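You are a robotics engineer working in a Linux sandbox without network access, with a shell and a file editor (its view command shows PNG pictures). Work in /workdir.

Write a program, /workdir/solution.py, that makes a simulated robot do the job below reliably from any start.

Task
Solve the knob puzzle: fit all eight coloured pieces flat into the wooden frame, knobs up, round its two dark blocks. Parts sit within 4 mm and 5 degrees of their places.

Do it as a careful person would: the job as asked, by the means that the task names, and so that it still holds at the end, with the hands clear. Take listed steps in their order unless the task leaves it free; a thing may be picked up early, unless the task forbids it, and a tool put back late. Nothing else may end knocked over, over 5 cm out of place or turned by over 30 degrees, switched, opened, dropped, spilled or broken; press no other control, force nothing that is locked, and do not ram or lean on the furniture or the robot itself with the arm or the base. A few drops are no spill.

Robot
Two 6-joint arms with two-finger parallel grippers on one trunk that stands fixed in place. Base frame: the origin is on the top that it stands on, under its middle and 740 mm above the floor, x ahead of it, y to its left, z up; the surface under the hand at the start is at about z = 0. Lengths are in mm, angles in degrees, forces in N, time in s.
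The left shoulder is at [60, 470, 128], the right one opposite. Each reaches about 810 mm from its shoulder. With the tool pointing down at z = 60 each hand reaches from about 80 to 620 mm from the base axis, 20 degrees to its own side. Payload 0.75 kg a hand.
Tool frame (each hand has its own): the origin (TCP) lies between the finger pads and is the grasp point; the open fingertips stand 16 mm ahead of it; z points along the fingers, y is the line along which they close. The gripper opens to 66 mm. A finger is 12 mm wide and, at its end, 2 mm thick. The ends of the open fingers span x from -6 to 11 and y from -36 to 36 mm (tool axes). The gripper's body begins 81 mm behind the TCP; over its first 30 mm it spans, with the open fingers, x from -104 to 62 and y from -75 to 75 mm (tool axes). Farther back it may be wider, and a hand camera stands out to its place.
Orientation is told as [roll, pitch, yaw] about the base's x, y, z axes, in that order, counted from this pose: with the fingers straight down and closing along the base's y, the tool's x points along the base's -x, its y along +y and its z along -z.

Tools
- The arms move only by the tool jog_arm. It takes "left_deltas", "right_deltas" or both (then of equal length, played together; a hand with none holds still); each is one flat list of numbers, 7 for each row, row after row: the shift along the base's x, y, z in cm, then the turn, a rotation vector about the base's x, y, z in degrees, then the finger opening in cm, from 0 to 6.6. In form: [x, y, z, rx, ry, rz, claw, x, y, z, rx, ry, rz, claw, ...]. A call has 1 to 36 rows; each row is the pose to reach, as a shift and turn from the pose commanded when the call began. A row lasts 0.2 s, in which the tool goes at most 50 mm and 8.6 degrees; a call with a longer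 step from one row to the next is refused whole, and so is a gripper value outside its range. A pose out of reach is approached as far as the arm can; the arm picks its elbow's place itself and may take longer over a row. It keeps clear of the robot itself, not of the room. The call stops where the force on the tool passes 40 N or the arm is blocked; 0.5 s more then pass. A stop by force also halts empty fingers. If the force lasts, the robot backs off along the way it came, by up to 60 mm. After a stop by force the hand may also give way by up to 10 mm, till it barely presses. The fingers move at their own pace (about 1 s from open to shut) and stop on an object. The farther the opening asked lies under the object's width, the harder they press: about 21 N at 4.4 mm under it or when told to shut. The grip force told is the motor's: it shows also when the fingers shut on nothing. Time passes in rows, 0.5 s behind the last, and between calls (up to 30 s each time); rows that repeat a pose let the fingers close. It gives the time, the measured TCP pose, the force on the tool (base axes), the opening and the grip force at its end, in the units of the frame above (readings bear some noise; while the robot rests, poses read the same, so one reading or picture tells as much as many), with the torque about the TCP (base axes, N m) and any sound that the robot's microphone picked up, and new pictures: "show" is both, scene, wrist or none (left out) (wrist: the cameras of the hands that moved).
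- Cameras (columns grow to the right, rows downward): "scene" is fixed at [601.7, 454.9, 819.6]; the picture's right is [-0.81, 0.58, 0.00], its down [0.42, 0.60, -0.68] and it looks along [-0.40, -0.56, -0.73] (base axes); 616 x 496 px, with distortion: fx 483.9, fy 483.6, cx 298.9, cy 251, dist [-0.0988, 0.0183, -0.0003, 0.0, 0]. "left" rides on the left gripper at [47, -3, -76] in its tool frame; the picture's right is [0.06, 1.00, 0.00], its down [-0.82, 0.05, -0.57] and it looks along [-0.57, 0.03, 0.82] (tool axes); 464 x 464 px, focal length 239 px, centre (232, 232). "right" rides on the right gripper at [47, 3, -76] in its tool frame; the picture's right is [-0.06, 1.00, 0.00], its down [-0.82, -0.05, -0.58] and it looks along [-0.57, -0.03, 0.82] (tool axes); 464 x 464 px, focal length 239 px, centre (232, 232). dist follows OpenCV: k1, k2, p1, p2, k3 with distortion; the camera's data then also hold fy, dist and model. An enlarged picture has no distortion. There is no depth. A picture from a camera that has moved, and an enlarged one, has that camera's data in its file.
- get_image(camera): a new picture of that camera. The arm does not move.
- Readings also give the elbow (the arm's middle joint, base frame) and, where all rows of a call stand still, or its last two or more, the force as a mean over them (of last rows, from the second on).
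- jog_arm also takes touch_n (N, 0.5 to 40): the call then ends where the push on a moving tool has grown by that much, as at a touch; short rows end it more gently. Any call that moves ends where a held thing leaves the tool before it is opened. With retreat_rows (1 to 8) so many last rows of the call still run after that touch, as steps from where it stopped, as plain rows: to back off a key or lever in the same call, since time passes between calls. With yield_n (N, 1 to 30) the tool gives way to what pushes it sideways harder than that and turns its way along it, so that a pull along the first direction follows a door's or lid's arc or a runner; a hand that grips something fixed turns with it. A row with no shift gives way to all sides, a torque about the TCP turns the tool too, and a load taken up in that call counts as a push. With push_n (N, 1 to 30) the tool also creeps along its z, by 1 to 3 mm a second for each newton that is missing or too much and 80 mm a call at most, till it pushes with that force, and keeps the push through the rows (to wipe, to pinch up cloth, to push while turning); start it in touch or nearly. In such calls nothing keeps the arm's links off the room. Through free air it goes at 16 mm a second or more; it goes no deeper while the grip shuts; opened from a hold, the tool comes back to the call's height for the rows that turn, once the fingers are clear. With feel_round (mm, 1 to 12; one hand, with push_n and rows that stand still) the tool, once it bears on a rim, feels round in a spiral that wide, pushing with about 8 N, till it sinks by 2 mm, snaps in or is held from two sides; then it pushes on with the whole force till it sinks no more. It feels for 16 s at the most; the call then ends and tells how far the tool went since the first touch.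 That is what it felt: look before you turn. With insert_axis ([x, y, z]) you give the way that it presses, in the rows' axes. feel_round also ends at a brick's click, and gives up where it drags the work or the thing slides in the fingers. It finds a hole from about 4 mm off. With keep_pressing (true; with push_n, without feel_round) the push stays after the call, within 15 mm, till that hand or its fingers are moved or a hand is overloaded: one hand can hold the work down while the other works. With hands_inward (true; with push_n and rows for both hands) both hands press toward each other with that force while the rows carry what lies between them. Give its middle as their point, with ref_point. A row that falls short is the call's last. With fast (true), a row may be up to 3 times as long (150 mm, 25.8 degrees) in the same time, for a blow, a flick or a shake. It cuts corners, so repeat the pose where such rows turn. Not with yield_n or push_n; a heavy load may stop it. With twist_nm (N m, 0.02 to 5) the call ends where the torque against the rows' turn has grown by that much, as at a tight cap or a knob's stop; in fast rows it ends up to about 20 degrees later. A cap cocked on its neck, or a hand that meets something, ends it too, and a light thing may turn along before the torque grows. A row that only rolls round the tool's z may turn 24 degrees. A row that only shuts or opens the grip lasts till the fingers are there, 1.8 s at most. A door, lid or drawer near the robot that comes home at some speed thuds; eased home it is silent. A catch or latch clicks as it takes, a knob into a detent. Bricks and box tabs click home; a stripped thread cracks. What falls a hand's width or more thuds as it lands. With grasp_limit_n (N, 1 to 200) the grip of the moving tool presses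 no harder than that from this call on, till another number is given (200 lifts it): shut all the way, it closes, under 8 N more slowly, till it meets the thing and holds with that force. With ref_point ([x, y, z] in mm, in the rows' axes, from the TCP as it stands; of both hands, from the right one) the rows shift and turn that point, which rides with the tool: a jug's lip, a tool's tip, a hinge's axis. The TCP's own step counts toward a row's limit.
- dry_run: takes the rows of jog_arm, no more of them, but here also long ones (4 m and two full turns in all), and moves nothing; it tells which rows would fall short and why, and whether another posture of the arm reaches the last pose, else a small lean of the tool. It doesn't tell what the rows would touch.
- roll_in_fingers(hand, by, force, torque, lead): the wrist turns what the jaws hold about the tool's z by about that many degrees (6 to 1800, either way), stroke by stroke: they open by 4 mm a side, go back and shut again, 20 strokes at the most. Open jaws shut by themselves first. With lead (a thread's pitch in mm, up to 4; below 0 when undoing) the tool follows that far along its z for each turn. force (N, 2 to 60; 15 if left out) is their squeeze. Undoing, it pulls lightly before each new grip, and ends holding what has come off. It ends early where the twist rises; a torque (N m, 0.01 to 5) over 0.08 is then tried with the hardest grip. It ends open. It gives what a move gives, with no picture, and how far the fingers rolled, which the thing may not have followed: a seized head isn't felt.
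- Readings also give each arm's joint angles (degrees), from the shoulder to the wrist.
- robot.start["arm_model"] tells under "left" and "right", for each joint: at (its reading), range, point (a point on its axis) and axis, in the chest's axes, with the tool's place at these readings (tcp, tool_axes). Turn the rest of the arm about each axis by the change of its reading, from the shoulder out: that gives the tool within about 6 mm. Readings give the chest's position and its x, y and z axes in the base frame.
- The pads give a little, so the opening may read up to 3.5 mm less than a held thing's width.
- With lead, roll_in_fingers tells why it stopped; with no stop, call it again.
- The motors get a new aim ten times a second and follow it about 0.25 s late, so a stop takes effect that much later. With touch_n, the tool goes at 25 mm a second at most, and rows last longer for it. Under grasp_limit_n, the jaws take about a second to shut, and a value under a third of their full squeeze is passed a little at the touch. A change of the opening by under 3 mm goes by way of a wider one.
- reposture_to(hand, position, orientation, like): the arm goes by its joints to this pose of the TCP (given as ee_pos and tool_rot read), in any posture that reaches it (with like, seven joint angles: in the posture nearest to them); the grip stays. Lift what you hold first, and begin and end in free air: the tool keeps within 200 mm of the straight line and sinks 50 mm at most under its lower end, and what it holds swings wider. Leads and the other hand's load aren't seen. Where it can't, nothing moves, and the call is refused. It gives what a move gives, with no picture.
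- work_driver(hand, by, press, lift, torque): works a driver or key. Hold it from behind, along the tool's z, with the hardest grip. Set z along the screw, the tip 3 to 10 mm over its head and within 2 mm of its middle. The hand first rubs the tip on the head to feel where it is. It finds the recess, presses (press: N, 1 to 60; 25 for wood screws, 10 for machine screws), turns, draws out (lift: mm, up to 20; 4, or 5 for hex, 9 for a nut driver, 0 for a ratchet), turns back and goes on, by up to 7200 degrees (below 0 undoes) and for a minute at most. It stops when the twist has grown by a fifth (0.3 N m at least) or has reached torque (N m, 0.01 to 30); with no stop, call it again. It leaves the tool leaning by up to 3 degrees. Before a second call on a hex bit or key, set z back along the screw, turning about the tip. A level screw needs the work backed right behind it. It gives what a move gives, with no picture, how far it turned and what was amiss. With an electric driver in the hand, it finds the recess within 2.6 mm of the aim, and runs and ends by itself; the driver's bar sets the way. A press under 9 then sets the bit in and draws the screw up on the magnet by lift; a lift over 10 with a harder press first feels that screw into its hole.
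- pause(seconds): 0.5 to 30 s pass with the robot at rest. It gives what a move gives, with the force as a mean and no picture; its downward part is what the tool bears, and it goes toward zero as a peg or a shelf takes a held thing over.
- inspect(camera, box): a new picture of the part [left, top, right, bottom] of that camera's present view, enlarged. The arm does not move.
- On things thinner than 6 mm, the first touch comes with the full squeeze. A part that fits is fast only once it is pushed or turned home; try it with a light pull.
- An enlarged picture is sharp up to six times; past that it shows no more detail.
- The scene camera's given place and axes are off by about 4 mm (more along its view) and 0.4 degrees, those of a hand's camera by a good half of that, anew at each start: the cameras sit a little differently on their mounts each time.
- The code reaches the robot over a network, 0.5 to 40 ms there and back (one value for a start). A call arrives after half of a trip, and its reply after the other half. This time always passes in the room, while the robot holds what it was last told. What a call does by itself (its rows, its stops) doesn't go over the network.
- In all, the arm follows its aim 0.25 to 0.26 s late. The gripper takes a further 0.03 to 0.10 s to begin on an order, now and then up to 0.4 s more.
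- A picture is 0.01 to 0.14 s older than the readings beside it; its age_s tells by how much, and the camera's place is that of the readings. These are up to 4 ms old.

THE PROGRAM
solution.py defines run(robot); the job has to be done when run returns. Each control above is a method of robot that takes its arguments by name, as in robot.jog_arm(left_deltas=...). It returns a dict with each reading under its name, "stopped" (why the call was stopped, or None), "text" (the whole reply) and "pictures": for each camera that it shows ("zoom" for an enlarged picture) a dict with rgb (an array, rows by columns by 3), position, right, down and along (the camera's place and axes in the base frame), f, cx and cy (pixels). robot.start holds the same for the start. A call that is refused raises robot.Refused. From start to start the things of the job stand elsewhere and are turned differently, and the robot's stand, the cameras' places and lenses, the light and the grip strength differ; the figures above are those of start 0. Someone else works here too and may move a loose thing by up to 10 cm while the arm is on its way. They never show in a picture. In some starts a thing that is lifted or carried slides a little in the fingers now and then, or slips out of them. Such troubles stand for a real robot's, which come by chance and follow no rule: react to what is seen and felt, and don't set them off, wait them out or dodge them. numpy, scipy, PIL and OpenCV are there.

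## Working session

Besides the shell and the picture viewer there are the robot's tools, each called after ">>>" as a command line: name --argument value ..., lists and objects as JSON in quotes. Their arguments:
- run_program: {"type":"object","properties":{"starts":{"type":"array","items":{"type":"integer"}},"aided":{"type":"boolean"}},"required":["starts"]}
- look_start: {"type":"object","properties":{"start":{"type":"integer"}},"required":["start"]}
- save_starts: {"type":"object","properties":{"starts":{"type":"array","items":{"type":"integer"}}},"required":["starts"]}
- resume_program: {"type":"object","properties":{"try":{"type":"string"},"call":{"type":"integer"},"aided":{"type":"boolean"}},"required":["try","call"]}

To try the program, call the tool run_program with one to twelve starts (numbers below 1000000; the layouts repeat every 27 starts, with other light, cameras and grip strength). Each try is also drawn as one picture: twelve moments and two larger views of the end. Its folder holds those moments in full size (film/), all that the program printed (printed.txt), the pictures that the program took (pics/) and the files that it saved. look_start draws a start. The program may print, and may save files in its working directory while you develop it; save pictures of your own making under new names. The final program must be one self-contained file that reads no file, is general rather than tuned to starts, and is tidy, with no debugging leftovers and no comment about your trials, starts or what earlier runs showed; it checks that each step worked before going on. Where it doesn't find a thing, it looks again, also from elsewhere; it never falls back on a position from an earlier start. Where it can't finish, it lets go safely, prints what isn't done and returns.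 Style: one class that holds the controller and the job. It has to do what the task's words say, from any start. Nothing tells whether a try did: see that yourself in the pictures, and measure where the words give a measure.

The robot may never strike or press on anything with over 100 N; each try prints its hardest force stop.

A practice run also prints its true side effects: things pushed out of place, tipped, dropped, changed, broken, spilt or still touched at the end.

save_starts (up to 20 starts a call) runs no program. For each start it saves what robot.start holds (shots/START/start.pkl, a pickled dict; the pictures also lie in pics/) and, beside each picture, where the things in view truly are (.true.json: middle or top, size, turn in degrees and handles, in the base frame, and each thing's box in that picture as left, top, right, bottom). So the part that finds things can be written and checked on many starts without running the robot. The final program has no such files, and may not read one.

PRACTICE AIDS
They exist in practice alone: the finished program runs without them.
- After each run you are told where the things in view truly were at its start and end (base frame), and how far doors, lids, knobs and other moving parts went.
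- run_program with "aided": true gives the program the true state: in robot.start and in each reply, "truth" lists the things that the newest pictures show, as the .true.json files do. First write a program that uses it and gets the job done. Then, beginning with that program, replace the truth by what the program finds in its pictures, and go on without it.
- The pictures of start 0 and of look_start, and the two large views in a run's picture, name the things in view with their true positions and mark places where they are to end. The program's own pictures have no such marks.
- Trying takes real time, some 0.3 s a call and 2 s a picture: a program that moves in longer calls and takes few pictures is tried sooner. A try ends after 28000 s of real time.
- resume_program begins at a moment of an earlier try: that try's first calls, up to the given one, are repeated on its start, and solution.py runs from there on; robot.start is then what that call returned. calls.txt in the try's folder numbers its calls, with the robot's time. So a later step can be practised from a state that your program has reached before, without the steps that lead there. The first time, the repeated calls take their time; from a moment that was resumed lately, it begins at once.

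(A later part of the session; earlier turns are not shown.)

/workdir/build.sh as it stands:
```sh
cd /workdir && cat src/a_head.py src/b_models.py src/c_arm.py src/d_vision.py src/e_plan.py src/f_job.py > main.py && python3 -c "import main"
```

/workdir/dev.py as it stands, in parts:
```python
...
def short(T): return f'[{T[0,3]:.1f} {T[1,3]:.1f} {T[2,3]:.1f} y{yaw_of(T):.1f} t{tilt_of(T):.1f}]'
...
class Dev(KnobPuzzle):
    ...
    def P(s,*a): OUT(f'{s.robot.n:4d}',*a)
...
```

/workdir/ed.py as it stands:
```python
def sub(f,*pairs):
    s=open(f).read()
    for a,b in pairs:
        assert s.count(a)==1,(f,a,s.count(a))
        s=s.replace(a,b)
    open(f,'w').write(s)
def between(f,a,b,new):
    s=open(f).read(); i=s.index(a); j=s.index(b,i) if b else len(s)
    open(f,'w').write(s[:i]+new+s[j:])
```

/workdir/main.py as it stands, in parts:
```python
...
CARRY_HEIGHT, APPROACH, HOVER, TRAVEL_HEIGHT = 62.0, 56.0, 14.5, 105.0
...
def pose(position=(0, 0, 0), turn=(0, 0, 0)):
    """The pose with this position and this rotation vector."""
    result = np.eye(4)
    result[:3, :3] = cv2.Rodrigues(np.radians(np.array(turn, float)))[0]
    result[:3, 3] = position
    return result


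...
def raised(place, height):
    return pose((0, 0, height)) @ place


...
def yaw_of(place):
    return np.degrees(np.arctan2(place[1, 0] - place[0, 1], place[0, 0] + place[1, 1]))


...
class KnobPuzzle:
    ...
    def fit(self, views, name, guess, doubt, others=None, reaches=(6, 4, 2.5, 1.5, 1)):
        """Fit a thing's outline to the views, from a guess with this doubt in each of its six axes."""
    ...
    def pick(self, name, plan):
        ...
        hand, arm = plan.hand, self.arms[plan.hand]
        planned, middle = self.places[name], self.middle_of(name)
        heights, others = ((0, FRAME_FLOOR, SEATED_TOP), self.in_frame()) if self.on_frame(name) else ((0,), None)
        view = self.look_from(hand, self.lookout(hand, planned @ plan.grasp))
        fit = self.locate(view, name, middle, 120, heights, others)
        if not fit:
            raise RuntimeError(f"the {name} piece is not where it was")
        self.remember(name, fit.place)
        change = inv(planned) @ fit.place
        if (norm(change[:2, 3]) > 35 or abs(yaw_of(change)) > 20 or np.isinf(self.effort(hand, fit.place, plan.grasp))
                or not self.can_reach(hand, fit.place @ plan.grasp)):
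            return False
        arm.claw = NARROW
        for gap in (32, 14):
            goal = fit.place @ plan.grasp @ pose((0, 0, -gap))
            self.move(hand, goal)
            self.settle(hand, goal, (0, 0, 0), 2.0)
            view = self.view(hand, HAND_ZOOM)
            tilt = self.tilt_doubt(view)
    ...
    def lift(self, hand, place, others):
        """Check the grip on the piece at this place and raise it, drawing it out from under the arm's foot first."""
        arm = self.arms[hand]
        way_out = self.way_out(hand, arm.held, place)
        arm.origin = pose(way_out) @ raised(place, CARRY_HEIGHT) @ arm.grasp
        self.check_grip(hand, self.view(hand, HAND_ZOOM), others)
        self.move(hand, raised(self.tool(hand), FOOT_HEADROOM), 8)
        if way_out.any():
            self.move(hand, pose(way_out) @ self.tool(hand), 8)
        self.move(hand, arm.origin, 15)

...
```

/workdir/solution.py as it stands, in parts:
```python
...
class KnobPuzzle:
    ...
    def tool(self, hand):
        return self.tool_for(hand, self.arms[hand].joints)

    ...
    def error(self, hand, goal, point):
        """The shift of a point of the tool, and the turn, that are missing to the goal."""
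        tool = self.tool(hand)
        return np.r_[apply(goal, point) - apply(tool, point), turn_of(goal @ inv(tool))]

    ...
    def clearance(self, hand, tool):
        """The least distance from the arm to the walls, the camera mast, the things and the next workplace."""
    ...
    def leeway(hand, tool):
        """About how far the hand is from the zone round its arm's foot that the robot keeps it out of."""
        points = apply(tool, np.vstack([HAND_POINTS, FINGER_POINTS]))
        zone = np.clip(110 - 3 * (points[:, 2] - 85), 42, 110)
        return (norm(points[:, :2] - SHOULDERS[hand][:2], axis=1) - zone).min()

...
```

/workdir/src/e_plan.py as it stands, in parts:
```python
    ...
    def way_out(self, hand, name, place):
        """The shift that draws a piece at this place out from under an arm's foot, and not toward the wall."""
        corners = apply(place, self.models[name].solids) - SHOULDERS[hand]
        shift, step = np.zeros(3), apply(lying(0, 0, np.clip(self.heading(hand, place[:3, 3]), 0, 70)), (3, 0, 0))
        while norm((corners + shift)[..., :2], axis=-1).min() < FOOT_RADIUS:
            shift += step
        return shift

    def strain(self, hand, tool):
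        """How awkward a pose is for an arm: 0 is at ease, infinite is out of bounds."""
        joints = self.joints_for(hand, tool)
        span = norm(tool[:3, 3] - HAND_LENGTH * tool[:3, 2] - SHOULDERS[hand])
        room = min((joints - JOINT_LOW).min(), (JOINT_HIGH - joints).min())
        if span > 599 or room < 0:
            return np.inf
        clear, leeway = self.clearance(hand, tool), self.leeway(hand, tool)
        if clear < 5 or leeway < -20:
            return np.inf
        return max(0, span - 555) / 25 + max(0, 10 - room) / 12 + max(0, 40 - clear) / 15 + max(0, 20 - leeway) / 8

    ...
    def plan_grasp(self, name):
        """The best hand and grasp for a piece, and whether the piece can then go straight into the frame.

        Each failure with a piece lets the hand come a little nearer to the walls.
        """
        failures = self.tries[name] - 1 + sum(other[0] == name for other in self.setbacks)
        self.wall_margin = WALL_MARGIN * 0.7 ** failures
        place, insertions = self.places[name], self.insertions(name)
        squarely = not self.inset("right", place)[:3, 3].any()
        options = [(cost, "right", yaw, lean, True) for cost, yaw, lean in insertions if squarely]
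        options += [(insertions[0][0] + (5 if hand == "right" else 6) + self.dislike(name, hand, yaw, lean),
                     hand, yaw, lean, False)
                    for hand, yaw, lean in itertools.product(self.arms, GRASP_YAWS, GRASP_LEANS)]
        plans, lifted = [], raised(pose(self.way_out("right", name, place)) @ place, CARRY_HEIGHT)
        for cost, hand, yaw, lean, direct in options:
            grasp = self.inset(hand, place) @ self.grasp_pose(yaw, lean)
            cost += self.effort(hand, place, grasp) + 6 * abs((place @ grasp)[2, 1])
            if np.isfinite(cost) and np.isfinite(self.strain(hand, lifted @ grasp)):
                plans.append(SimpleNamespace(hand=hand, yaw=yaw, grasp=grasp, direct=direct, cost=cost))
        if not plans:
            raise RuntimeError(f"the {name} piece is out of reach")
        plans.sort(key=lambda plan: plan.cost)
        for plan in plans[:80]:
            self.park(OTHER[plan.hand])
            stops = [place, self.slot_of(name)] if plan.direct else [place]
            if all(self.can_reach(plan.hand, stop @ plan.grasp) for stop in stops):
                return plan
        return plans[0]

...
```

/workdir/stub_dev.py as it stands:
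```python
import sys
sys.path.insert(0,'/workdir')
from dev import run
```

```bash
cd /workdir && cat > e1.py <<'E'
from ed import *
sub('src/e_plan.py',
('''    def strain(self, hand, tool):
''','''    def lifted(self, hand, name, place):
        """Where a piece is once it has been taken up from this place."""
        return raised(pose(self.way_out(hand, name, place)) @ place, CARRY_HEIGHT)

    def strain(self, hand, tool):
'''),
('''raised(pose(self.way_out("right", name, place)) @ place, CARRY_HEIGHT)''','''self.lifted("right", name, place)'''),
)
sub('src/f_job.py',
('''        change = inv(planned) @ fit.place
        if (norm(change[:2, 3]) > 35 or abs(yaw_of(change)) > 20 or np.isinf(self.effort(hand, fit.place, plan.grasp))
''','''        change, lifted = inv(planned) @ fit.place, self.lifted(hand, name, fit.place)
        effort = self.effort(hand, fit.place, plan.grasp) + self.strain(hand, lifted @ plan.grasp)
        if (norm(change[:2, 3]) > 35 or abs(yaw_of(change)) > 20 or np.isinf(effort)
'''),
('''        way_out = self.way_out(hand, arm.held, place)
        arm.origin = pose(way_out) @ raised(place, CARRY_HEIGHT) @ arm.grasp
''','''        way_out, arm.origin = self.way_out(hand, arm.held, place), self.lifted(hand, arm.held, place) @ arm.grasp
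'''),
)
E
python3 e1.py && sh build.sh && cp main.py solution.py && cp main.py v7.py && python3 -m pyflakes main.py; awk 'length>120' main.py; grep -n "#" main.py | grep -v "# -----"; wc main.py
```

```text
15:# The only tiling of the frame, seen from above. Capitals mark the cells that carry a knob.
32:# Hue, hue tolerance, least and greatest saturation, with the table's colour taken as grey.
48:# An arm's foot overhangs the table: within this radius, a piece is lifted no higher than this.
51:# Outermost points of the gripper's body with its two cameras and of the open fingers, in tool axes.
63:# Heights of a piece's underside over the table and over the frame's floor, and of the empty tool.
 1363  8770 75082 main.py
python3.13: No module named pyflakes
```

>>> run_program --starts '[300,301,302,303,304,305,306,307,308,309,310,311]'

```text
start 300: the program ran to its end; ended at 807 s after 572 calls; force stops 0; side effects: none; picture: runs/040_start300/film.png
truly, at the start (base frame, mm): wooden puzzle frame middle [365.0, -190.0, 9.0], turned -90.0 degrees; red puzzle piece middle [409.0, 98.0, 16.0], turned 55.0 degrees; blue puzzle piece middle [507.0, -351.0, 16.0], turned 158.0 degrees; yellow puzzle piece middle [369.0, -355.0, 16.0], turned 42.0 degrees; green puzzle piece middle [412.0, -22.0, 16.0], turned -178.0 degrees; orange puzzle piece middle [270.0, -359.0, 16.0], turned -165.0 degrees; pink puzzle piece middle [557.0, -161.0, 16.0], turned 19.0 degrees; purple puzzle piece middle [243.0, -506.0, 16.0], turned -61.0 degrees; white puzzle piece middle [265.0, 79.0, 16.0], turned 123.0 degrees; brown capacitor middle [361.0, 211.0, 29.0], turned -90.0 degrees; green terminal block middle [413.0, 213.0, 20.0], turned -90.0 degrees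; yellow fuse middle [361.0, 247.0, 19.0], turned -90.0 degrees; green terminal block middle [413.0, 255.0, 20.0], turned -90.0 degrees; pink parts holder middle [385.0, 255.0, 8.0], turned -90.0 degrees; blue fuse middle [361.0, 275.0, 19.0], turned -90.0 degrees; red fuse middle [361.0, 303.0, 19.0], turned -90.0 degrees
truly, at the end (base frame, mm): wooden puzzle frame middle [365.0, -189.0, 9.0], turned -90.0 degrees; red puzzle piece middle [325.0, -229.0, 26.0], turned -90.0 degrees; blue puzzle piece middle [386.0, -199.0, 26.0], turned -91.0 degrees; yellow puzzle piece middle [396.0, -239.0, 26.0], turned -91.0 degrees; green puzzle piece middle [325.0, -158.0, 26.0], turned -90.0 degrees; orange puzzle piece middle [396.0, -170.0, 26.0], turned -90.0 degrees; pink puzzle piece middle [355.0, -229.0, 26.0], turned -90.0 degrees; purple puzzle piece middle [386.0, -139.0, 26.0], turned -90.0 degrees; white puzzle piece middle [356.0, -169.0, 26.0], turned -90.0 degrees; red fuse middle [361.0, 303.0, 19.0], turned -90.0 degrees; blue fuse middle [361.0, 275.0, 19.0], turned -90.0 degrees; yellow fuse middle [361.0, 247.0, 19.0], turned -90.0 degrees; green terminal block middle [413.0, 297.0, 20.0], turned -90.0 degrees; brown capacitor middle [361.0, 211.0, 29.0], turned -90.0 degrees; pink parts holder middle [385.0, 255.0, 8.0], turned -90.0 degrees; green terminal block middle [413.0, 255.0, 20.0], turned -90.0 degrees
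Looking again, since the purple piece was lost from sight.
All eight pieces are seated.

start 301: the program ran to its end; ended at 754 s after 572 calls; force stops 0; side effects: none; picture: runs/040_start301/film.png
truly, at the start (base frame, mm): wooden puzzle frame middle [325.0, -179.0, 9.0], turned 92.0 degrees; red puzzle piece middle [350.0, 118.0, 16.0], turned 84.0 degrees; blue puzzle piece middle [386.0, -350.0, 16.0], turned 176.0 degrees; yellow puzzle piece middle [325.0, -25.0, 16.0], turned -55.0 degrees; green puzzle piece middle [184.0, -276.0, 16.0], turned 65.0 degrees; orange puzzle piece middle [515.0, -293.0, 16.0], turned 161.0 degrees; pink puzzle piece middle [505.0, -81.0, 16.0], turned -30.0 degrees; purple puzzle piece middle [318.0, -380.0, 16.0], turned -173.0 degrees; white puzzle piece middle [111.0, 41.0, 16.0], turned 138.0 degrees; control board leaflet middle [614.0, 490.0, 133.0], turned -90.0 degrees; red fuse middle [361.0, 303.0, 19.0], turned -90.0 degrees; green terminal block middle [413.0, 297.0, 20.0], turned -90.0 degrees; purple stepper driver middle [415.0, 649.0, 12.0], turned -180.0 degrees; blue fuse middle [361.0, 275.0, 19.0], turned -90.0 degrees; green terminal block middle [413.0, 255.0, 20.0], turned -90.0 degrees; black relay middle [335.0, 680.0, 18.0], turned -96.0 degrees
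truly, at the end (base frame, mm): wooden puzzle frame middle [325.0, -179.0, 9.0], turned 92.0 degrees; red puzzle piece middle [364.0, -137.0, 26.0], turned 92.0 degrees; blue puzzle piece middle [304.0, -170.0, 26.0], turned 92.0 degrees; yellow puzzle piece middle [292.0, -130.0, 26.0], turned 93.0 degrees; green puzzle piece middle [366.0, -207.0, 26.0], turned 92.0 degrees; orange puzzle piece middle [296.0, -200.0, 26.0], turned 92.0 degrees; pink puzzle piece middle [334.0, -138.0, 26.0], turned 92.0 degrees; purple puzzle piece middle [307.0, -230.0, 26.0], turned 92.0 degrees; white puzzle piece middle [336.0, -199.0, 26.0], turned 92.0 degrees; blue fuse middle [361.0, 275.0, 19.0], turned -90.0 degrees; yellow fuse middle [361.0, 247.0, 19.0], turned -90.0 degrees; green terminal block middle [413.0, 297.0, 20.0], turned -90.0 degrees; brown capacitor middle [361.0, 211.0, 29.0], turned -90.0 degrees; pink parts holder middle [385.0, 255.0, 8.0], turned -90.0 degrees; green terminal block middle [413.0, 255.0, 20.0], turned -90.0 degrees; green terminal block middle [413.0, 213.0, 20.0], turned -90.0 degrees
All eight pieces are seated.

start 302: the program ran to its end; ended at 773 s after 542 calls; force stops 0; side effects: none; picture: runs/040_start302/film.png
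truly, at the start (base frame, mm): wooden puzzle frame middle [292.0, -188.0, 9.0], turned 6.0 degrees; red puzzle piece middle [390.0, 23.0, 16.0], turned -15.0 degrees; blue puzzle piece middle [485.0, -346.0, 16.0], turned -6.0 degrees; yellow puzzle piece middle [424.0, -454.0, 16.0], turned -152.0 degrees; green puzzle piece middle [223.0, 147.0, 16.0], turned 135.0 degrees; orange puzzle piece middle [131.0, -330.0, 16.0], turned 1.0 degrees; pink puzzle piece middle [506.0, -43.0, 16.0], turned -177.0 degrees; purple puzzle piece middle [241.0, -360.0, 16.0], turned -97.0 degrees; white puzzle piece middle [197.0, 32.0, 16.0], turned 99.0 degrees; brown capacitor middle [311.0, 211.0, 29.0], turned -90.0 degrees; green terminal block middle [363.0, 213.0, 20.0], turned -90.0 degrees; yellow fuse middle [311.0, 247.0, 19.0], turned -90.0 degrees; green terminal block middle [363.0, 255.0, 20.0], turned -90.0 degrees; pink parts holder middle [335.0, 255.0, 8.0], turned -90.0 degrees; blue fuse middle [311.0, 275.0, 19.0], turned -90.0 degrees; red fuse middle [311.0, 303.0, 19.0], turned -90.0 degrees
truly, at the end (base frame, mm): wooden puzzle frame middle [293.0, -188.0, 9.0], turned 6.0 degrees; red puzzle piece middle [337.0, -223.0, 26.0], turned 6.0 degrees; blue puzzle piece middle [301.0, -166.0, 26.0], turned 5.0 degrees; yellow puzzle piece middle [340.0, -153.0, 26.0], turned 6.0 degrees; green puzzle piece middle [267.0, -230.0, 26.0], turned 6.0 degrees; orange puzzle piece middle [271.0, -159.0, 26.0], turned 5.0 degrees; pink puzzle piece middle [334.0, -193.0, 26.0], turned 6.0 degrees; purple puzzle piece middle [241.0, -172.0, 26.0], turned 5.0 degrees; white puzzle piece middle [274.0, -198.0, 26.0], turned 6.0 degrees; red fuse middle [311.0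, 303.0, 19.0], turned -90.0 degrees; blue fuse middle [311.0, 275.0, 19.0], turned -90.0 degrees; green terminal block middle [363.0, 297.0, 20.0], turned -90.0 degrees; yellow fuse middle [311.0, 247.0, 19.0], turned -90.0 degrees; brown capacitor middle [311.0, 211.0, 29.0], turned -90.0 degrees; green terminal block middle [363.0, 255.0, 20.0], turned -90.0 degrees; pink parts holder middle [335.0, 255.0, 8.0], turned -90.0 degrees
All eight pieces are seated.

start 303: the program ran to its end; ended at 871 s after 617 calls; force stops 0; side effects: none; picture: runs/040_start303/film.png
truly, at the start (base frame, mm): wooden puzzle frame middle [365.0, -190.0, 9.0], turned -90.0 degrees; red puzzle piece middle [584.0, 56.0, 16.0], turned -84.0 degrees; blue puzzle piece middle [431.0, -508.0, 16.0], turned -157.0 degrees; yellow puzzle piece middle [267.0, -514.0, 16.0], turned 8.0 degrees; green puzzle piece middle [350.0, 7.0, 16.0], turned 25.0 degrees; orange puzzle piece middle [551.0, -190.0, 16.0], turned -77.0 degrees; pink puzzle piece middle [153.0, 76.0, 16.0], turned -118.0 degrees; purple puzzle piece middle [382.0, -371.0, 16.0], turned -73.0 degrees; white puzzle piece middle [578.0, -95.0, 16.0], turned 99.0 degrees; brown capacitor middle [361.0, 211.0, 29.0], turned -90.0 degrees; green terminal block middle [413.0, 213.0, 20.0], turned -90.0 degrees; yellow fuse middle [361.0, 247.0, 19.0], turned -90.0 degrees; pink parts holder middle [385.0, 255.0, 8.0], turned -90.0 degrees; green terminal block middle [413.0, 255.0, 20.0], turned -90.0 degrees; blue fuse middle [361.0, 275.0, 19.0], turned -90.0 degrees; red fuse middle [361.0, 303.0, 19.0], turned -90.0 degrees
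truly, at the end (base frame, mm): wooden puzzle frame middle [365.0, -190.0, 9.0], turned -90.0 degrees; red puzzle piece middle [326.0, -230.0, 26.0], turned -90.0 degrees; blue puzzle piece middle [385.0, -200.0, 26.0], turned -90.0 degrees; yellow puzzle piece middle [396.0, -240.0, 26.0], turned -90.0 degrees; green puzzle piece middle [325.0, -159.0, 26.0], turned -91.0 degrees; orange puzzle piece middle [396.0, -170.0, 26.0], turned -90.0 degrees; pink puzzle piece middle [355.0, -230.0, 26.0], turned -89.0 degrees; purple puzzle piece middle [386.0, -139.0, 26.0], turned -90.0 degrees; white puzzle piece middle [356.0, -170.0, 26.0], turned -91.0 degrees; red fuse middle [361.0, 303.0, 19.0], turned -90.0 degrees; blue fuse middle [361.0, 275.0, 19.0], turned -90.0 degrees; yellow fuse middle [361.0, 247.0, 19.0], turned -90.0 degrees; green terminal block middle [413.0, 297.0, 20.0], turned -90.0 degrees; brown capacitor middle [361.0, 211.0, 29.0], turned -90.0 degrees; pink parts holder middle [385.0, 255.0, 8.0], turned -90.0 degrees; green terminal block middle [413.0, 255.0, 20.0], turned -90.0 degrees
Looking again, since the right arm was stopped: stopped in row 4 (right hand): the held thing left the tool; the commanded pose is now the measured one.
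All eight pieces are seated.

start 304: the program ran to its end; ended at 1060 s after 737 calls; force stops 0; side effects: none; picture: runs/040_start304/film.png
truly, at the start (base frame, mm): wooden puzzle frame middle [387.0, -154.0, 9.0], turned 11.0 degrees; red puzzle piece middle [165.0, -44.0, 16.0], turned 63.0 degrees; blue puzzle piece middle [277.0, -343.0, 16.0], turned 140.0 degrees; yellow puzzle piece middle [542.0, -299.0, 16.0], turned 153.0 degrees; green puzzle piece middle [300.0, 5.0, 16.0], turned -87.0 degrees; orange puzzle piece middle [211.0, -179.0, 16.0], turned 150.0 degrees; pink puzzle piece middle [389.0, 62.0, 16.0], turned 79.0 degrees; purple puzzle piece middle [112.0, -311.0, 16.0], turned 49.0 degrees; white puzzle piece middle [535.0, 46.0, 16.0], turned -161.0 degrees; brown capacitor middle [361.0, 211.0, 29.0], turned -90.0 degrees; green terminal block middle [413.0, 213.0, 20.0], turned -90.0 degrees; yellow fuse middle [361.0, 247.0, 19.0], turned -90.0 degrees; green terminal block middle [413.0, 255.0, 20.0], turned -90.0 degrees; pink parts holder middle [385.0, 255.0, 8.0], turned -90.0 degrees; blue fuse middle [361.0, 275.0, 19.0], turned -90.0 degrees; red fuse middle [361.0, 303.0, 19.0], turned -90.0 degrees
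truly, at the end (base frame, mm): wooden puzzle frame middle [387.0, -153.0, 9.0], turned 11.0 degrees; red puzzle piece middle [435.0, -185.0, 26.0], turned 11.0 degrees; blue puzzle piece middle [394.0, -131.0, 26.0], turned 11.0 degrees; yellow puzzle piece middle [431.0, -113.0, 26.0], turned 11.0 degrees; green puzzle piece middle [366.0, -198.0, 26.0], turned 11.0 degrees; orange puzzle piece middle [363.0, -127.0, 26.0], turned 11.0 degrees; pink puzzle piece middle [429.0, -156.0, 26.0], turned 11.0 degrees; purple puzzle piece middle [335.0, -143.0, 26.0], turned 11.0 degrees; white puzzle piece middle [371.0, -166.0, 26.0], turned 11.0 degrees; red fuse middle [361.0, 303.0, 19.0], turned -90.0 degrees; blue fuse middle [361.0, 275.0, 19.0], turned -90.0 degrees; yellow fuse middle [361.0, 247.0, 19.0], turned -90.0 degrees; green terminal block middle [413.0, 297.0, 20.0], turned -90.0 degrees; brown capacitor middle [361.0, 211.0, 29.0], turned -90.0 degrees; pink parts holder middle [385.0, 255.0, 8.0], turned -90.0 degrees; green terminal block middle [413.0, 255.0, 20.0], turned -90.0 degrees
Looking again, since the frame is not where it was.
Looking again, since the green piece was lost from sight.
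All eight pieces are seated.

start 305: the program ran to its end; ended at 827 s after 583 calls; force stops 0; side effects: none; picture: runs/040_start305/film.png
truly, at the start (base frame, mm): wooden puzzle frame middle [353.0, -144.0, 9.0], turned -100.0 degrees; red puzzle piece middle [159.0, -192.0, 16.0], turned -115.0 degrees; blue puzzle piece middle [269.0, -484.0, 16.0], turned 14.0 degrees; yellow puzzle piece middle [509.0, -478.0, 16.0], turned -165.0 degrees; green puzzle piece middle [145.0, 80.0, 16.0], turned 125.0 degrees; orange puzzle piece middle [187.0, -278.0, 16.0], turned 14.0 degrees; pink puzzle piece middle [547.0, 36.0, 16.0], turned 5.0 degrees; purple puzzle piece middle [392.0, -324.0, 16.0], turned 48.0 degrees; white puzzle piece middle [494.0, -171.0, 16.0], turned -78.0 degrees; brown capacitor middle [361.0, 211.0, 29.0], turned -90.0 degrees; green terminal block middle [413.0, 213.0, 20.0], turned -90.0 degrees; yellow fuse middle [361.0, 247.0, 19.0], turned -90.0 degrees; blue fuse middle [361.0, 275.0, 19.0], turned -90.0 degrees; pink parts holder middle [385.0, 255.0, 8.0], turned -90.0 degrees; green terminal block middle [413.0, 255.0, 20.0], turned -90.0 degrees; red fuse middle [361.0, 303.0, 19.0], turned -90.0 degrees
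truly, at the end (base frame, mm): wooden puzzle frame middle [353.0, -144.0, 9.0], turned -100.0 degrees; red puzzle piece middle [307.0, -176.0, 26.0], turned -100.0 degrees; blue puzzle piece middle [372.0, -157.0, 26.0], turned -100.0 degrees; yellow puzzle piece middle [375.0, -198.0, 26.0], turned -100.0 degrees; green puzzle piece middle [319.0, -107.0, 26.0], turned -100.0 degrees; orange puzzle piece middle [386.0, -130.0, 26.0], turned -100.0 degrees; pink puzzle piece middle [338.0, -181.0, 26.0], turned -100.0 degrees; purple puzzle piece middle [381.0, -97.0, 26.0], turned -100.0 degrees; white puzzle piece middle [347.0, -122.0, 26.0], turned -100.0 degrees; blue fuse middle [361.0, 275.0, 19.0], turned -90.0 degrees; yellow fuse middle [361.0, 247.0, 19.0], turned -90.0 degrees; brown capacitor middle [361.0, 211.0, 29.0], turned -90.0 degrees; pink parts holder middle [385.0, 255.0, 8.0], turned -90.0 degrees; green terminal block middle [413.0, 255.0, 20.0], turned -90.0 degrees; green terminal block middle [413.0, 213.0, 20.0], turned -90.0 degrees; control board leaflet middle [614.0, 490.0, 133.0], turned -90.0 degrees
All eight pieces are seated.

start 306: the program ran to its end; ended at 776 s after 570 calls; force stops 0; side effects: none; picture: runs/040_start306/film.png
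truly, at the start (base frame, mm): wooden puzzle frame middle [391.0, -332.0, 9.0], turned -91.0 degrees; red puzzle piece middle [374.0, -83.0, 16.0], turned -14.0 degrees; blue puzzle piece middle [44.0, -253.0, 16.0], turned -42.0 degrees; yellow puzzle piece middle [274.0, -79.0, 16.0], turned 162.0 degrees; green puzzle piece middle [188.0, 86.0, 16.0], turned -23.0 degrees; orange puzzle piece middle [214.0, -175.0, 16.0], turned -119.0 degrees; pink puzzle piece middle [307.0, 125.0, 16.0], turned -142.0 degrees; purple puzzle piece middle [434.0, -532.0, 16.0], turned 127.0 degrees; white puzzle piece middle [453.0, 12.0, 16.0], turned 135.0 degrees; brown capacitor middle [311.0, 211.0, 29.0], turned -90.0 degrees; green terminal block middle [363.0, 213.0, 20.0], turned -90.0 degrees; yellow fuse middle [311.0, 247.0, 19.0], turned -90.0 degrees; green terminal block middle [363.0, 255.0, 20.0], turned -90.0 degrees; pink parts holder middle [335.0, 255.0, 8.0], turned -90.0 degrees; blue fuse middle [311.0, 275.0, 19.0], turned -90.0 degrees; red fuse middle [311.0, 303.0, 19.0], turned -90.0 degrees
truly, at the end (base frame, mm): wooden puzzle frame middle [392.0, -332.0, 9.0], turned -91.0 degrees; red puzzle piece middle [351.0, -371.0, 26.0], turned -91.0 degrees; blue puzzle piece middle [412.0, -342.0, 26.0], turned -91.0 degrees; yellow puzzle piece middle [421.0, -382.0, 26.0], turned -91.0 degrees; green puzzle piece middle [353.0, -301.0, 26.0], turned -91.0 degrees; orange puzzle piece middle [423.0, -313.0, 26.0], turned -91.0 degrees; pink puzzle piece middle [382.0, -372.0, 26.0], turned -91.0 degrees; purple puzzle piece middle [414.0, -282.0, 26.0], turned -91.0 degrees; white puzzle piece middle [383.0, -311.0, 26.0], turned -92.0 degrees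; red fuse middle [311.0, 303.0, 19.0], turned -90.0 degrees; blue fuse middle [311.0, 275.0, 19.0], turned -90.0 degrees; green terminal block middle [363.0, 297.0, 20.0], turned -90.0 degrees; yellow fuse middle [311.0, 247.0, 19.0], turned -90.0 degrees; brown capacitor middle [311.0, 211.0, 29.0], turned -90.0 degrees; green terminal block middle [363.0, 255.0, 20.0], turned -90.0 degrees; pink parts holder middle [335.0, 255.0, 8.0], turned -90.0 degrees
All eight pieces are seated.

start 307: the program ran to its end; ended at 936 s after 631 calls; force stops 0; side effects: none; picture: runs/040_start307/film.png
truly, at the start (base frame, mm): wooden puzzle frame middle [521.0, -178.0, 9.0], turned 77.0 degrees; red puzzle piece middle [241.0, 1.0, 16.0], turned -40.0 degrees; blue puzzle piece middle [571.0, -353.0, 16.0], turned -83.0 degrees; yellow puzzle piece middle [297.0, -437.0, 16.0], turned 80.0 degrees; green puzzle piece middle [223.0, -174.0, 16.0], turned 46.0 degrees; orange puzzle piece middle [318.0, -282.0, 16.0], turned 100.0 degrees; pink puzzle piece middle [321.0, -115.0, 16.0], turned 33.0 degrees; purple puzzle piece middle [215.0, -372.0, 16.0], turned 86.0 degrees; white puzzle piece middle [512.0, 48.0, 16.0], turned 143.0 degrees; brown capacitor middle [361.0, 211.0, 29.0], turned -90.0 degrees; green terminal block middle [413.0, 213.0, 20.0], turned -90.0 degrees; yellow fuse middle [361.0, 247.0, 19.0], turned -90.0 degrees; pink parts holder middle [385.0, 255.0, 8.0], turned -90.0 degrees; green terminal block middle [413.0, 255.0, 20.0], turned -90.0 degrees; blue fuse middle [361.0, 275.0, 19.0], turned -90.0 degrees; red fuse middle [361.0, 303.0, 19.0], turned -90.0 degrees
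truly, at the end (base frame, mm): wooden puzzle frame middle [521.0, -177.0, 9.0], turned 77.0 degrees; red puzzle piece middle [569.0, -147.0, 26.0], turned 77.0 degrees; blue puzzle piece middle [505.0, -163.0, 26.0], turned 77.0 degrees; yellow puzzle piece middle [504.0, -122.0, 26.0], turned 76.0 degrees; green puzzle piece middle [554.0, -215.0, 26.0], turned 77.0 degrees; orange puzzle piece middle [487.0, -189.0, 26.0], turned 77.0 degrees; pink puzzle piece middle [540.0, -141.0, 26.0], turned 76.0 degrees; purple puzzle piece middle [490.0, -221.0, 26.0], turned 76.0 degrees; white puzzle piece middle [527.0, -198.0, 26.0], turned 76.0 degrees; red fuse middle [361.0, 303.0, 19.0], turned -90.0 degrees; blue fuse middle [361.0, 275.0, 19.0], turned -90.0 degrees; yellow fuse middle [361.0, 247.0, 19.0], turned -90.0 degrees; green terminal block middle [413.0, 297.0, 20.0], turned -90.0 degrees; brown capacitor middle [361.0, 211.0, 29.0], turned -90.0 degrees; pink parts holder middle [385.0, 255.0, 8.0], turned -90.0 degrees; green terminal block middle [413.0, 255.0, 20.0], turned -90.0 degrees
Looking again, since the right arm was stopped: stopped in row 32 (right hand): the arm was blocked; the commanded pose is now the measured one.
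All eight pieces are seated.

start 308: the program ran to its end; ended at 935 s after 650 calls; force stops 0; side effects: none; picture: runs/040_start308/film.png
truly, at the start (base frame, mm): wooden puzzle frame middle [533.0, -236.0, 9.0], turned 93.0 degrees; red puzzle piece middle [497.0, 4.0, 16.0], turned 131.0 degrees; blue puzzle piece middle [470.0, -435.0, 16.0], turned -168.0 degrees; yellow puzzle piece middle [293.0, -40.0, 16.0], turned 178.0 degrees; green puzzle piece middle [607.0, 18.0, 16.0], turned -173.0 degrees; orange puzzle piece middle [240.0, -314.0, 16.0], turned 108.0 degrees; pink puzzle piece middle [116.0, 6.0, 16.0], turned 5.0 degrees; purple puzzle piece middle [371.0, -236.0, 16.0], turned -27.0 degrees; white puzzle piece middle [412.0, 118.0, 16.0], turned -57.0 degrees; brown capacitor middle [361.0, 211.0, 29.0], turned -90.0 degrees; green terminal block middle [413.0, 213.0, 20.0], turned -90.0 degrees; yellow fuse middle [361.0, 247.0, 19.0], turned -90.0 degrees; pink parts holder middle [385.0, 255.0, 8.0], turned -90.0 degrees; blue fuse middle [361.0, 275.0, 19.0], turned -90.0 degrees; green terminal block middle [413.0, 255.0, 20.0], turned -90.0 degrees; red fuse middle [361.0, 303.0, 19.0], turned -90.0 degrees
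truly, at the end (base frame, mm): wooden puzzle frame middle [533.0, -235.0, 9.0], turned 92.0 degrees; red puzzle piece middle [572.0, -193.0, 26.0], turned 92.0 degrees; blue puzzle piece middle [513.0, -226.0, 26.0], turned 93.0 degrees; yellow puzzle piece middle [502.0, -186.0, 26.0], turned 92.0 degrees; green puzzle piece middle [574.0, -264.0, 26.0], turned 92.0 degrees; orange puzzle piece middle [504.0, -256.0, 26.0], turned 93.0 degrees; pink puzzle piece middle [542.0, -195.0, 26.0], turned 92.0 degrees; purple puzzle piece middle [515.0, -286.0, 26.0], turned 92.0 degrees; white puzzle piece middle [544.0, -254.0, 26.0], turned 93.0 degrees; red fuse middle [361.0, 303.0, 19.0], turned -90.0 degrees; blue fuse middle [361.0, 275.0, 19.0], turned -90.0 degrees; yellow fuse middle [361.0, 247.0, 19.0], turned -90.0 degrees; green terminal block middle [413.0, 297.0, 20.0], turned -90.0 degrees; brown capacitor middle [361.0, 211.0, 29.0], turned -90.0 degrees; pink parts holder middle [385.0, 255.0, 8.0], turned -90.0 degrees; green terminal block middle [413.0, 255.0, 20.0], turned -90.0 degrees
Looking again, since something is in the left hand's way.
All eight pieces are seated.

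start 309: the program ran to its end; ended at 747 s after 563 calls; force stops 0; side effects: none; picture: runs/040_start309/film.png
truly, at the start (base frame, mm): wooden puzzle frame middle [334.0, -268.0, 9.0], turned 19.0 degrees; red puzzle piece middle [324.0, 40.0, 16.0], turned 143.0 degrees; blue puzzle piece middle [511.0, -308.0, 16.0], turned 126.0 degrees; yellow puzzle piece middle [227.0, -437.0, 16.0], turned -165.0 degrees; green puzzle piece middle [626.0, -94.0, 16.0], turned -99.0 degrees; orange puzzle piece middle [121.0, -289.0, 16.0], turned -115.0 degrees; pink puzzle piece middle [416.0, -11.0, 16.0], turned -31.0 degrees; purple puzzle piece middle [443.0, -436.0, 16.0], turned -36.0 degrees; white puzzle piece middle [497.0, -176.0, 16.0], turned -53.0 degrees; control board leaflet middle [614.0, 490.0, 133.0], turned -90.0 degrees; red fuse middle [361.0, 303.0, 19.0], turned -90.0 degrees; green terminal block middle [413.0, 297.0, 20.0], turned -90.0 degrees; purple stepper driver middle [415.0, 649.0, 12.0], turned -180.0 degrees; blue fuse middle [361.0, 275.0, 19.0], turned -90.0 degrees; green terminal block middle [413.0, 255.0, 20.0], turned -90.0 degrees; black relay middle [335.0, 680.0, 18.0], turned -96.0 degrees
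truly, at the end (base frame, mm): wooden puzzle frame middle [335.0, -267.0, 9.0], turned 19.0 degrees; red puzzle piece middle [386.0, -292.0, 26.0], turned 19.0 degrees; blue puzzle piece middle [338.0, -245.0, 26.0], turned 19.0 degrees; yellow puzzle piece middle [373.0, -222.0, 26.0], turned 19.0 degrees; green puzzle piece middle [321.0, -315.0, 26.0], turned 20.0 degrees; orange puzzle piece middle [307.0, -245.0, 26.0], turned 19.0 degrees; pink puzzle piece middle [376.0, -262.0, 26.0], turned 19.0 degrees; purple puzzle piece middle [282.0, -265.0, 26.0], turned 19.0 degrees; white puzzle piece middle [320.0, -283.0, 26.0], turned 19.0 degrees; red fuse middle [361.0, 303.0, 19.0], turned -90.0 degrees; blue fuse middle [361.0, 275.0, 19.0], turned -90.0 degrees; yellow fuse middle [361.0, 247.0, 19.0], turned -90.0 degrees; green terminal block middle [413.0, 297.0, 20.0], turned -90.0 degrees; brown capacitor middle [361.0, 211.0, 29.0], turned -90.0 degrees; pink parts holder middle [385.0, 255.0, 8.0], turned -90.0 degrees; green terminal block middle [413.0, 255.0, 20.0], turned -90.0 degrees
All eight pieces are seated.

start 310: the program ran to its end; ended at 875 s after 621 calls; force stops 0; side effects: none; picture: runs/040_start310/film.png
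truly, at the start (base frame, mm): wooden puzzle frame middle [355.0, -295.0, 9.0], turned -87.0 degrees; red puzzle piece middle [280.0, -129.0, 16.0], turned 156.0 degrees; blue puzzle piece middle [532.0, -313.0, 16.0], turned 163.0 degrees; yellow puzzle piece middle [500.0, -217.0, 16.0], turned 40.0 degrees; green puzzle piece middle [212.0, 57.0, 16.0], turned -103.0 degrees; orange puzzle piece middle [119.0, -182.0, 16.0], turned -124.0 degrees; pink puzzle piece middle [390.0, -18.0, 16.0], turned -68.0 degrees; purple puzzle piece middle [407.0, -499.0, 16.0], turned 155.0 degrees; white puzzle piece middle [491.0, -128.0, 16.0], turned 168.0 degrees; brown capacitor middle [361.0, 211.0, 29.0], turned -90.0 degrees; green terminal block middle [413.0, 213.0, 20.0], turned -90.0 degrees; yellow fuse middle [361.0, 247.0, 19.0], turned -90.0 degrees; pink parts holder middle [385.0, 255.0, 8.0], turned -90.0 degrees; blue fuse middle [361.0, 275.0, 19.0], turned -90.0 degrees; green terminal block middle [413.0, 255.0, 20.0], turned -90.0 degrees; red fuse middle [361.0, 303.0, 19.0], turned -90.0 degrees
truly, at the end (base frame, mm): wooden puzzle frame middle [355.0, -295.0, 9.0], turned -87.0 degrees; red puzzle piece middle [318.0, -338.0, 26.0], turned -87.0 degrees; blue puzzle piece middle [376.0, -304.0, 26.0], turned -87.0 degrees; yellow puzzle piece middle [388.0, -343.0, 26.0], turned -87.0 degrees; green puzzle piece middle [314.0, -267.0, 26.0], turned -87.0 degrees; orange puzzle piece middle [385.0, -274.0, 26.0], turned -87.0 degrees; pink puzzle piece middle [348.0, -335.0, 26.0], turned -87.0 degrees; purple puzzle piece middle [373.0, -244.0, 26.0], turned -87.0 degrees; white puzzle piece middle [345.0, -276.0, 26.0], turned -87.0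 degrees; red fuse middle [361.0, 303.0, 19.0], turned -90.0 degrees; blue fuse middle [361.0, 275.0, 19.0], turned -90.0 degrees; yellow fuse middle [361.0, 247.0, 19.0], turned -90.0 degrees; green terminal block middle [413.0, 297.0, 20.0], turned -90.0 degrees; brown capacitor middle [361.0, 211.0, 29.0], turned -90.0 degrees; pink parts holder middle [385.0, 255.0, 8.0], turned -90.0 degrees; green terminal block middle [413.0, 255.0, 20.0], turned -90.0 degrees
Looking again, since the white piece was lost from sight.
Looking again, since the white piece is not seen upright in the fingers.
All eight pieces are seated.

start 311: the program ran to its end; ended at 924 s after 652 calls; force stops 0; side effects: none; picture: runs/040_start311/film.png
truly, at the start (base frame, mm): wooden puzzle frame middle [402.0, -288.0, 9.0], turned -36.0 degrees; red puzzle piece middle [359.0, -35.0, 16.0], turned -89.0 degrees; blue puzzle piece middle [80.0, -279.0, 16.0], turned 88.0 degrees; yellow puzzle piece middle [328.0, -610.0, 16.0], turned 10.0 degrees; green puzzle piece middle [179.0, -137.0, 16.0], turned -110.0 degrees; orange puzzle piece middle [236.0, -523.0, 16.0], turned 157.0 degrees; pink puzzle piece middle [136.0, 16.0, 16.0], turned -161.0 degrees; purple puzzle piece middle [144.0, -581.0, 16.0], turned -3.0 degrees; white puzzle piece middle [235.0, 6.0, 16.0], turned -39.0 degrees; control board leaflet middle [514.0, 390.0, 133.0], turned -90.0 degrees; purple stepper driver middle [315.0, 549.0, 12.0], turned -180.0 degrees; purple stepper driver middle [315.0, 607.0, 12.0], turned 95.0 degrees; purple stepper driver middle [315.0, 665.0, 12.0], turned -86.0 degrees; green terminal block middle [313.0, 197.0, 20.0], turned -90.0 degrees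; red fuse middle [261.0, 203.0, 19.0], turned -90.0 degrees; blue fuse middle [261.0, 175.0, 19.0], turned -90.0 degrees
truly, at the end (base frame, mm): wooden puzzle frame middle [403.0, -288.0, 9.0], turned -36.0 degrees; red puzzle piece middle [412.0, -343.0, 26.0], turned -36.0 degrees; blue puzzle piece middle [423.0, -278.0, 26.0], turned -36.0 degrees; yellow puzzle piece middle [461.0, -294.0, 26.0], turned -37.0 degrees; green puzzle piece middle [356.0, -302.0, 26.0], turned -36.0 degrees; orange puzzle piece middle [405.0, -252.0, 26.0], turned -36.0 degrees; pink puzzle piece middle [429.0, -320.0, 26.0], turned -36.0 degrees; purple puzzle piece middle [375.0, -242.0, 26.0], turned -36.0 degrees; white puzzle piece middle [382.0, -284.0, 26.0], turned -36.0 degrees; red fuse middle [261.0, 203.0, 19.0], turned -90.0 degrees; green terminal block middle [313.0, 197.0, 20.0], turned -90.0 degrees; purple stepper driver middle [315.0, 549.0, 12.0], turned -180.0 degrees; blue fuse middle [261.0, 175.0, 19.0], turned -90.0 degrees; control board leaflet middle [514.0, 390.0, 133.0], turned -90.0 degrees; yellow fuse middle [261.0, 147.0, 19.0], turned -90.0 degrees; green terminal block middle [313.0, 155.0, 20.0], turned -90.0 degrees
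Looking again, since the right hand has no free route.
All eight pieces are seated.
```

```bash
cd /workdir; cmp main.py solution.py && ls runs/040_start307 runs/040_start307/film | head -40; grep -n -i "block\|stop" runs/040_start307/calls.txt | head; head -c 1200 runs/040_start307/calls.txt
```

```text
runs/040_start307:
calls.txt
film
film.png
pics
printed.txt
solution.py

runs/040_start307/film:
00_0s.png
01_31s.png
02_71s.png
03_104s.png
04_147s.png
05_214s.png
06_336s.png
07_470s.png
08_628s.png
09_711s.png
10_835s.png
11_936s.png
1 0.1 s dry_run
2 4.2 s jog_arm
3 5.0 s reposture_to
4 5.0 s dry_run
5 7.2 s jog_arm
6 7.9 s reposture_to
7 7.9 s get_image
8 8.2 s inspect
9 9.3 s inspect
10 10.6 s inspect
11 11.9 s inspect
12 13.0 s inspect
13 14.2 s inspect
14 15.4 s inspect
15 16.5 s inspect
16 17.9 s inspect
17 19.8 s jog_arm
18 19.9 s dry_run
19 24.0 s jog_arm
20 25.0 s pause
21 25.1 s get_image
22 26.9 s pause
23 26.9 s inspect
24 28.0 s jog_arm
25 28.0 s dry_run
26 29.9 s jog_arm
27 31.0 s pause
28 31.0 s get_image
29 32.6 s pause
30 32.6 s inspect
31 34.8 s dry_run
32 34.9 s dry_run
33 35.8 s jog_arm
34 35.9 s dry_run
35 41.0 s jog_arm
36 42.0 s pause
37 42.1 s get_image
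38 43.2 s dry_run
39 45.5 s jog_arm
40 46.5 s pause
41 46.5 s inspect
42 48.1 s jog_arm
43 49.2 s pause
44 49.2 s inspect
45 50.8 s jog_arm
46 52.1 s jog_arm
47 53.5 s jog_arm
48 54.5 s pause
49 54.5 s inspect
50 56.5 s jog_arm
51 58.6 s jog_arm
52 58.8 s dry_run
53 65.8 s jog_arm
54 71.2 s jog_arm
55 72.2 s pause
56 72.2 s get_image
57 74.4 s jog_arm
58 75.5 s pause
59 75.5 s get_image
60 77.7 s jog_arm
61 79.0 s jog_arm
62 80.0 s pause
63 80.1 s get_image
64 81.7 s jog_arm
65 83.0 s jog_arm
66 84.4 s jog_arm
67 85.7 s jog_arm
68 87.0 s 
```

View /workdir/runs/040_start307/film.png

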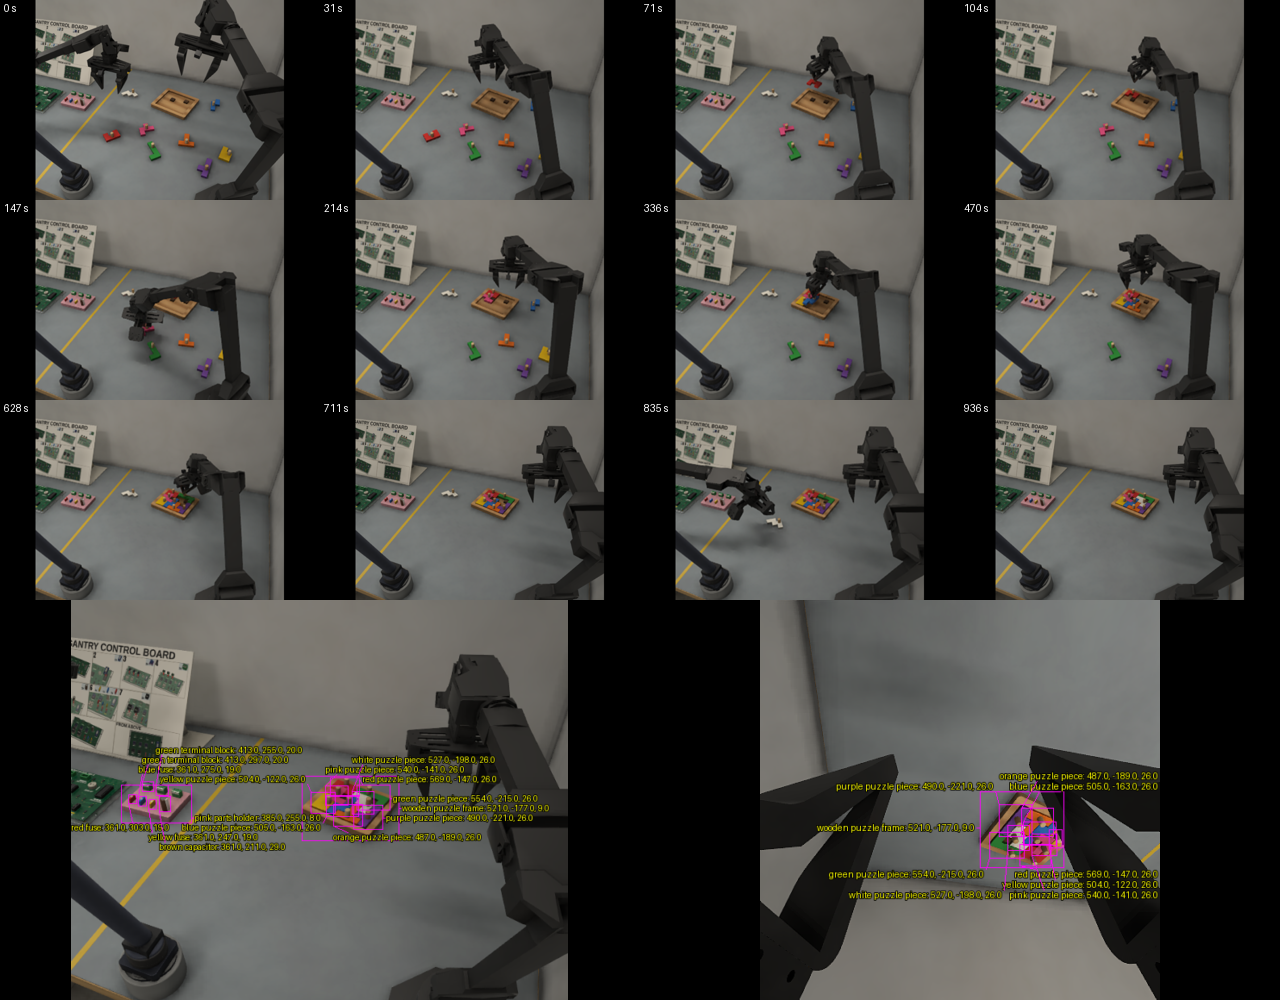

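```bash
cd /workdir && cat >> dev.py <<'E'
_send=Dev.send
def send(s,hand,aims):
    before=s.tool(hand)
    try: return _send(s,hand,aims)
    except RuntimeError as e:
        s.P('  SENDFAIL',hand,[f.name for f in traceback.extract_stack()[-7:-1]],'from',short(before),'at',short(s.tool(hand)),'to',short(aims[-1]),'joints',s.arms[hand].joints,'clear %.0f'%s.clearance(hand,s.tool(hand)),'leeway %.0f'%s.leeway(hand,s.tool(hand)),s.robot.last.get(hand+'_ft_force'),s.robot.last.get(hand+'_elbow'),len(aims))
        try: s.robot.get_image(camera='scene'); s.robot.get_image(camera=hand)
        except Exception: pass
        raise
Dev.send=send
_settle=Dev.settle
def settle(s,hand,goal,point,tol):
    try: return _settle(s,hand,goal,point,tol)
    except RuntimeError as e:
        s.P('  SETTLEFAIL',hand,[f.name for f in traceback.extract_stack()[-4:-1]],'at',short(s.tool(hand)),'goal',short(goal),'err',s.error(hand,goal,point),'joints',s.arms[hand].joints,'clear %.0f'%s.clearance(hand,s.tool(hand)),s.robot.last.get(hand+'_ft_force'),s.arms[hand].bias,s.arms[hand].drag)
        try: s.robot.get_image(camera='scene'); s.robot.get_image(camera=hand)
        except Exception: pass
        raise
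Dev.settle=settle
E
cp stub_dev.py solution.py; ls runs/040_start307/pics | tail -60 | tr '\n' ' '
```

```text
520_right.json 520_right.png 531_right.json 531_right.png 533_zoom.json 533_zoom.png 538_right.json 538_right.png 540_zoom.json 540_zoom.png 551_scene.json 551_scene.png 552_zoom.json 552_zoom.png 553_zoom.json 553_zoom.png 558_right.json 558_right.png 560_zoom.json 560_zoom.png 565_right.json 565_right.png 567_zoom.json 567_zoom.png 572_right.json 572_right.png 578_right.json 578_right.png 588_left.json 588_left.png 592_zoom.json 592_zoom.png 596_zoom.json 596_zoom.png 600_zoom.json 600_zoom.png 628_right.json 628_right.png 632_zoom.json 632_zoom.png 635_zoom.json 635_zoom.png 639_zoom.json 639_zoom.png 646_right.json 646_right.png 650_right.json 650_right.png 653_right.json 653_right.png 664_right.json 664_right.png 673_right.json 673_right.png 675_zoom.json 675_zoom.png 681_right.json 681_right.png 683_zoom.json 683_zoom.png 
```

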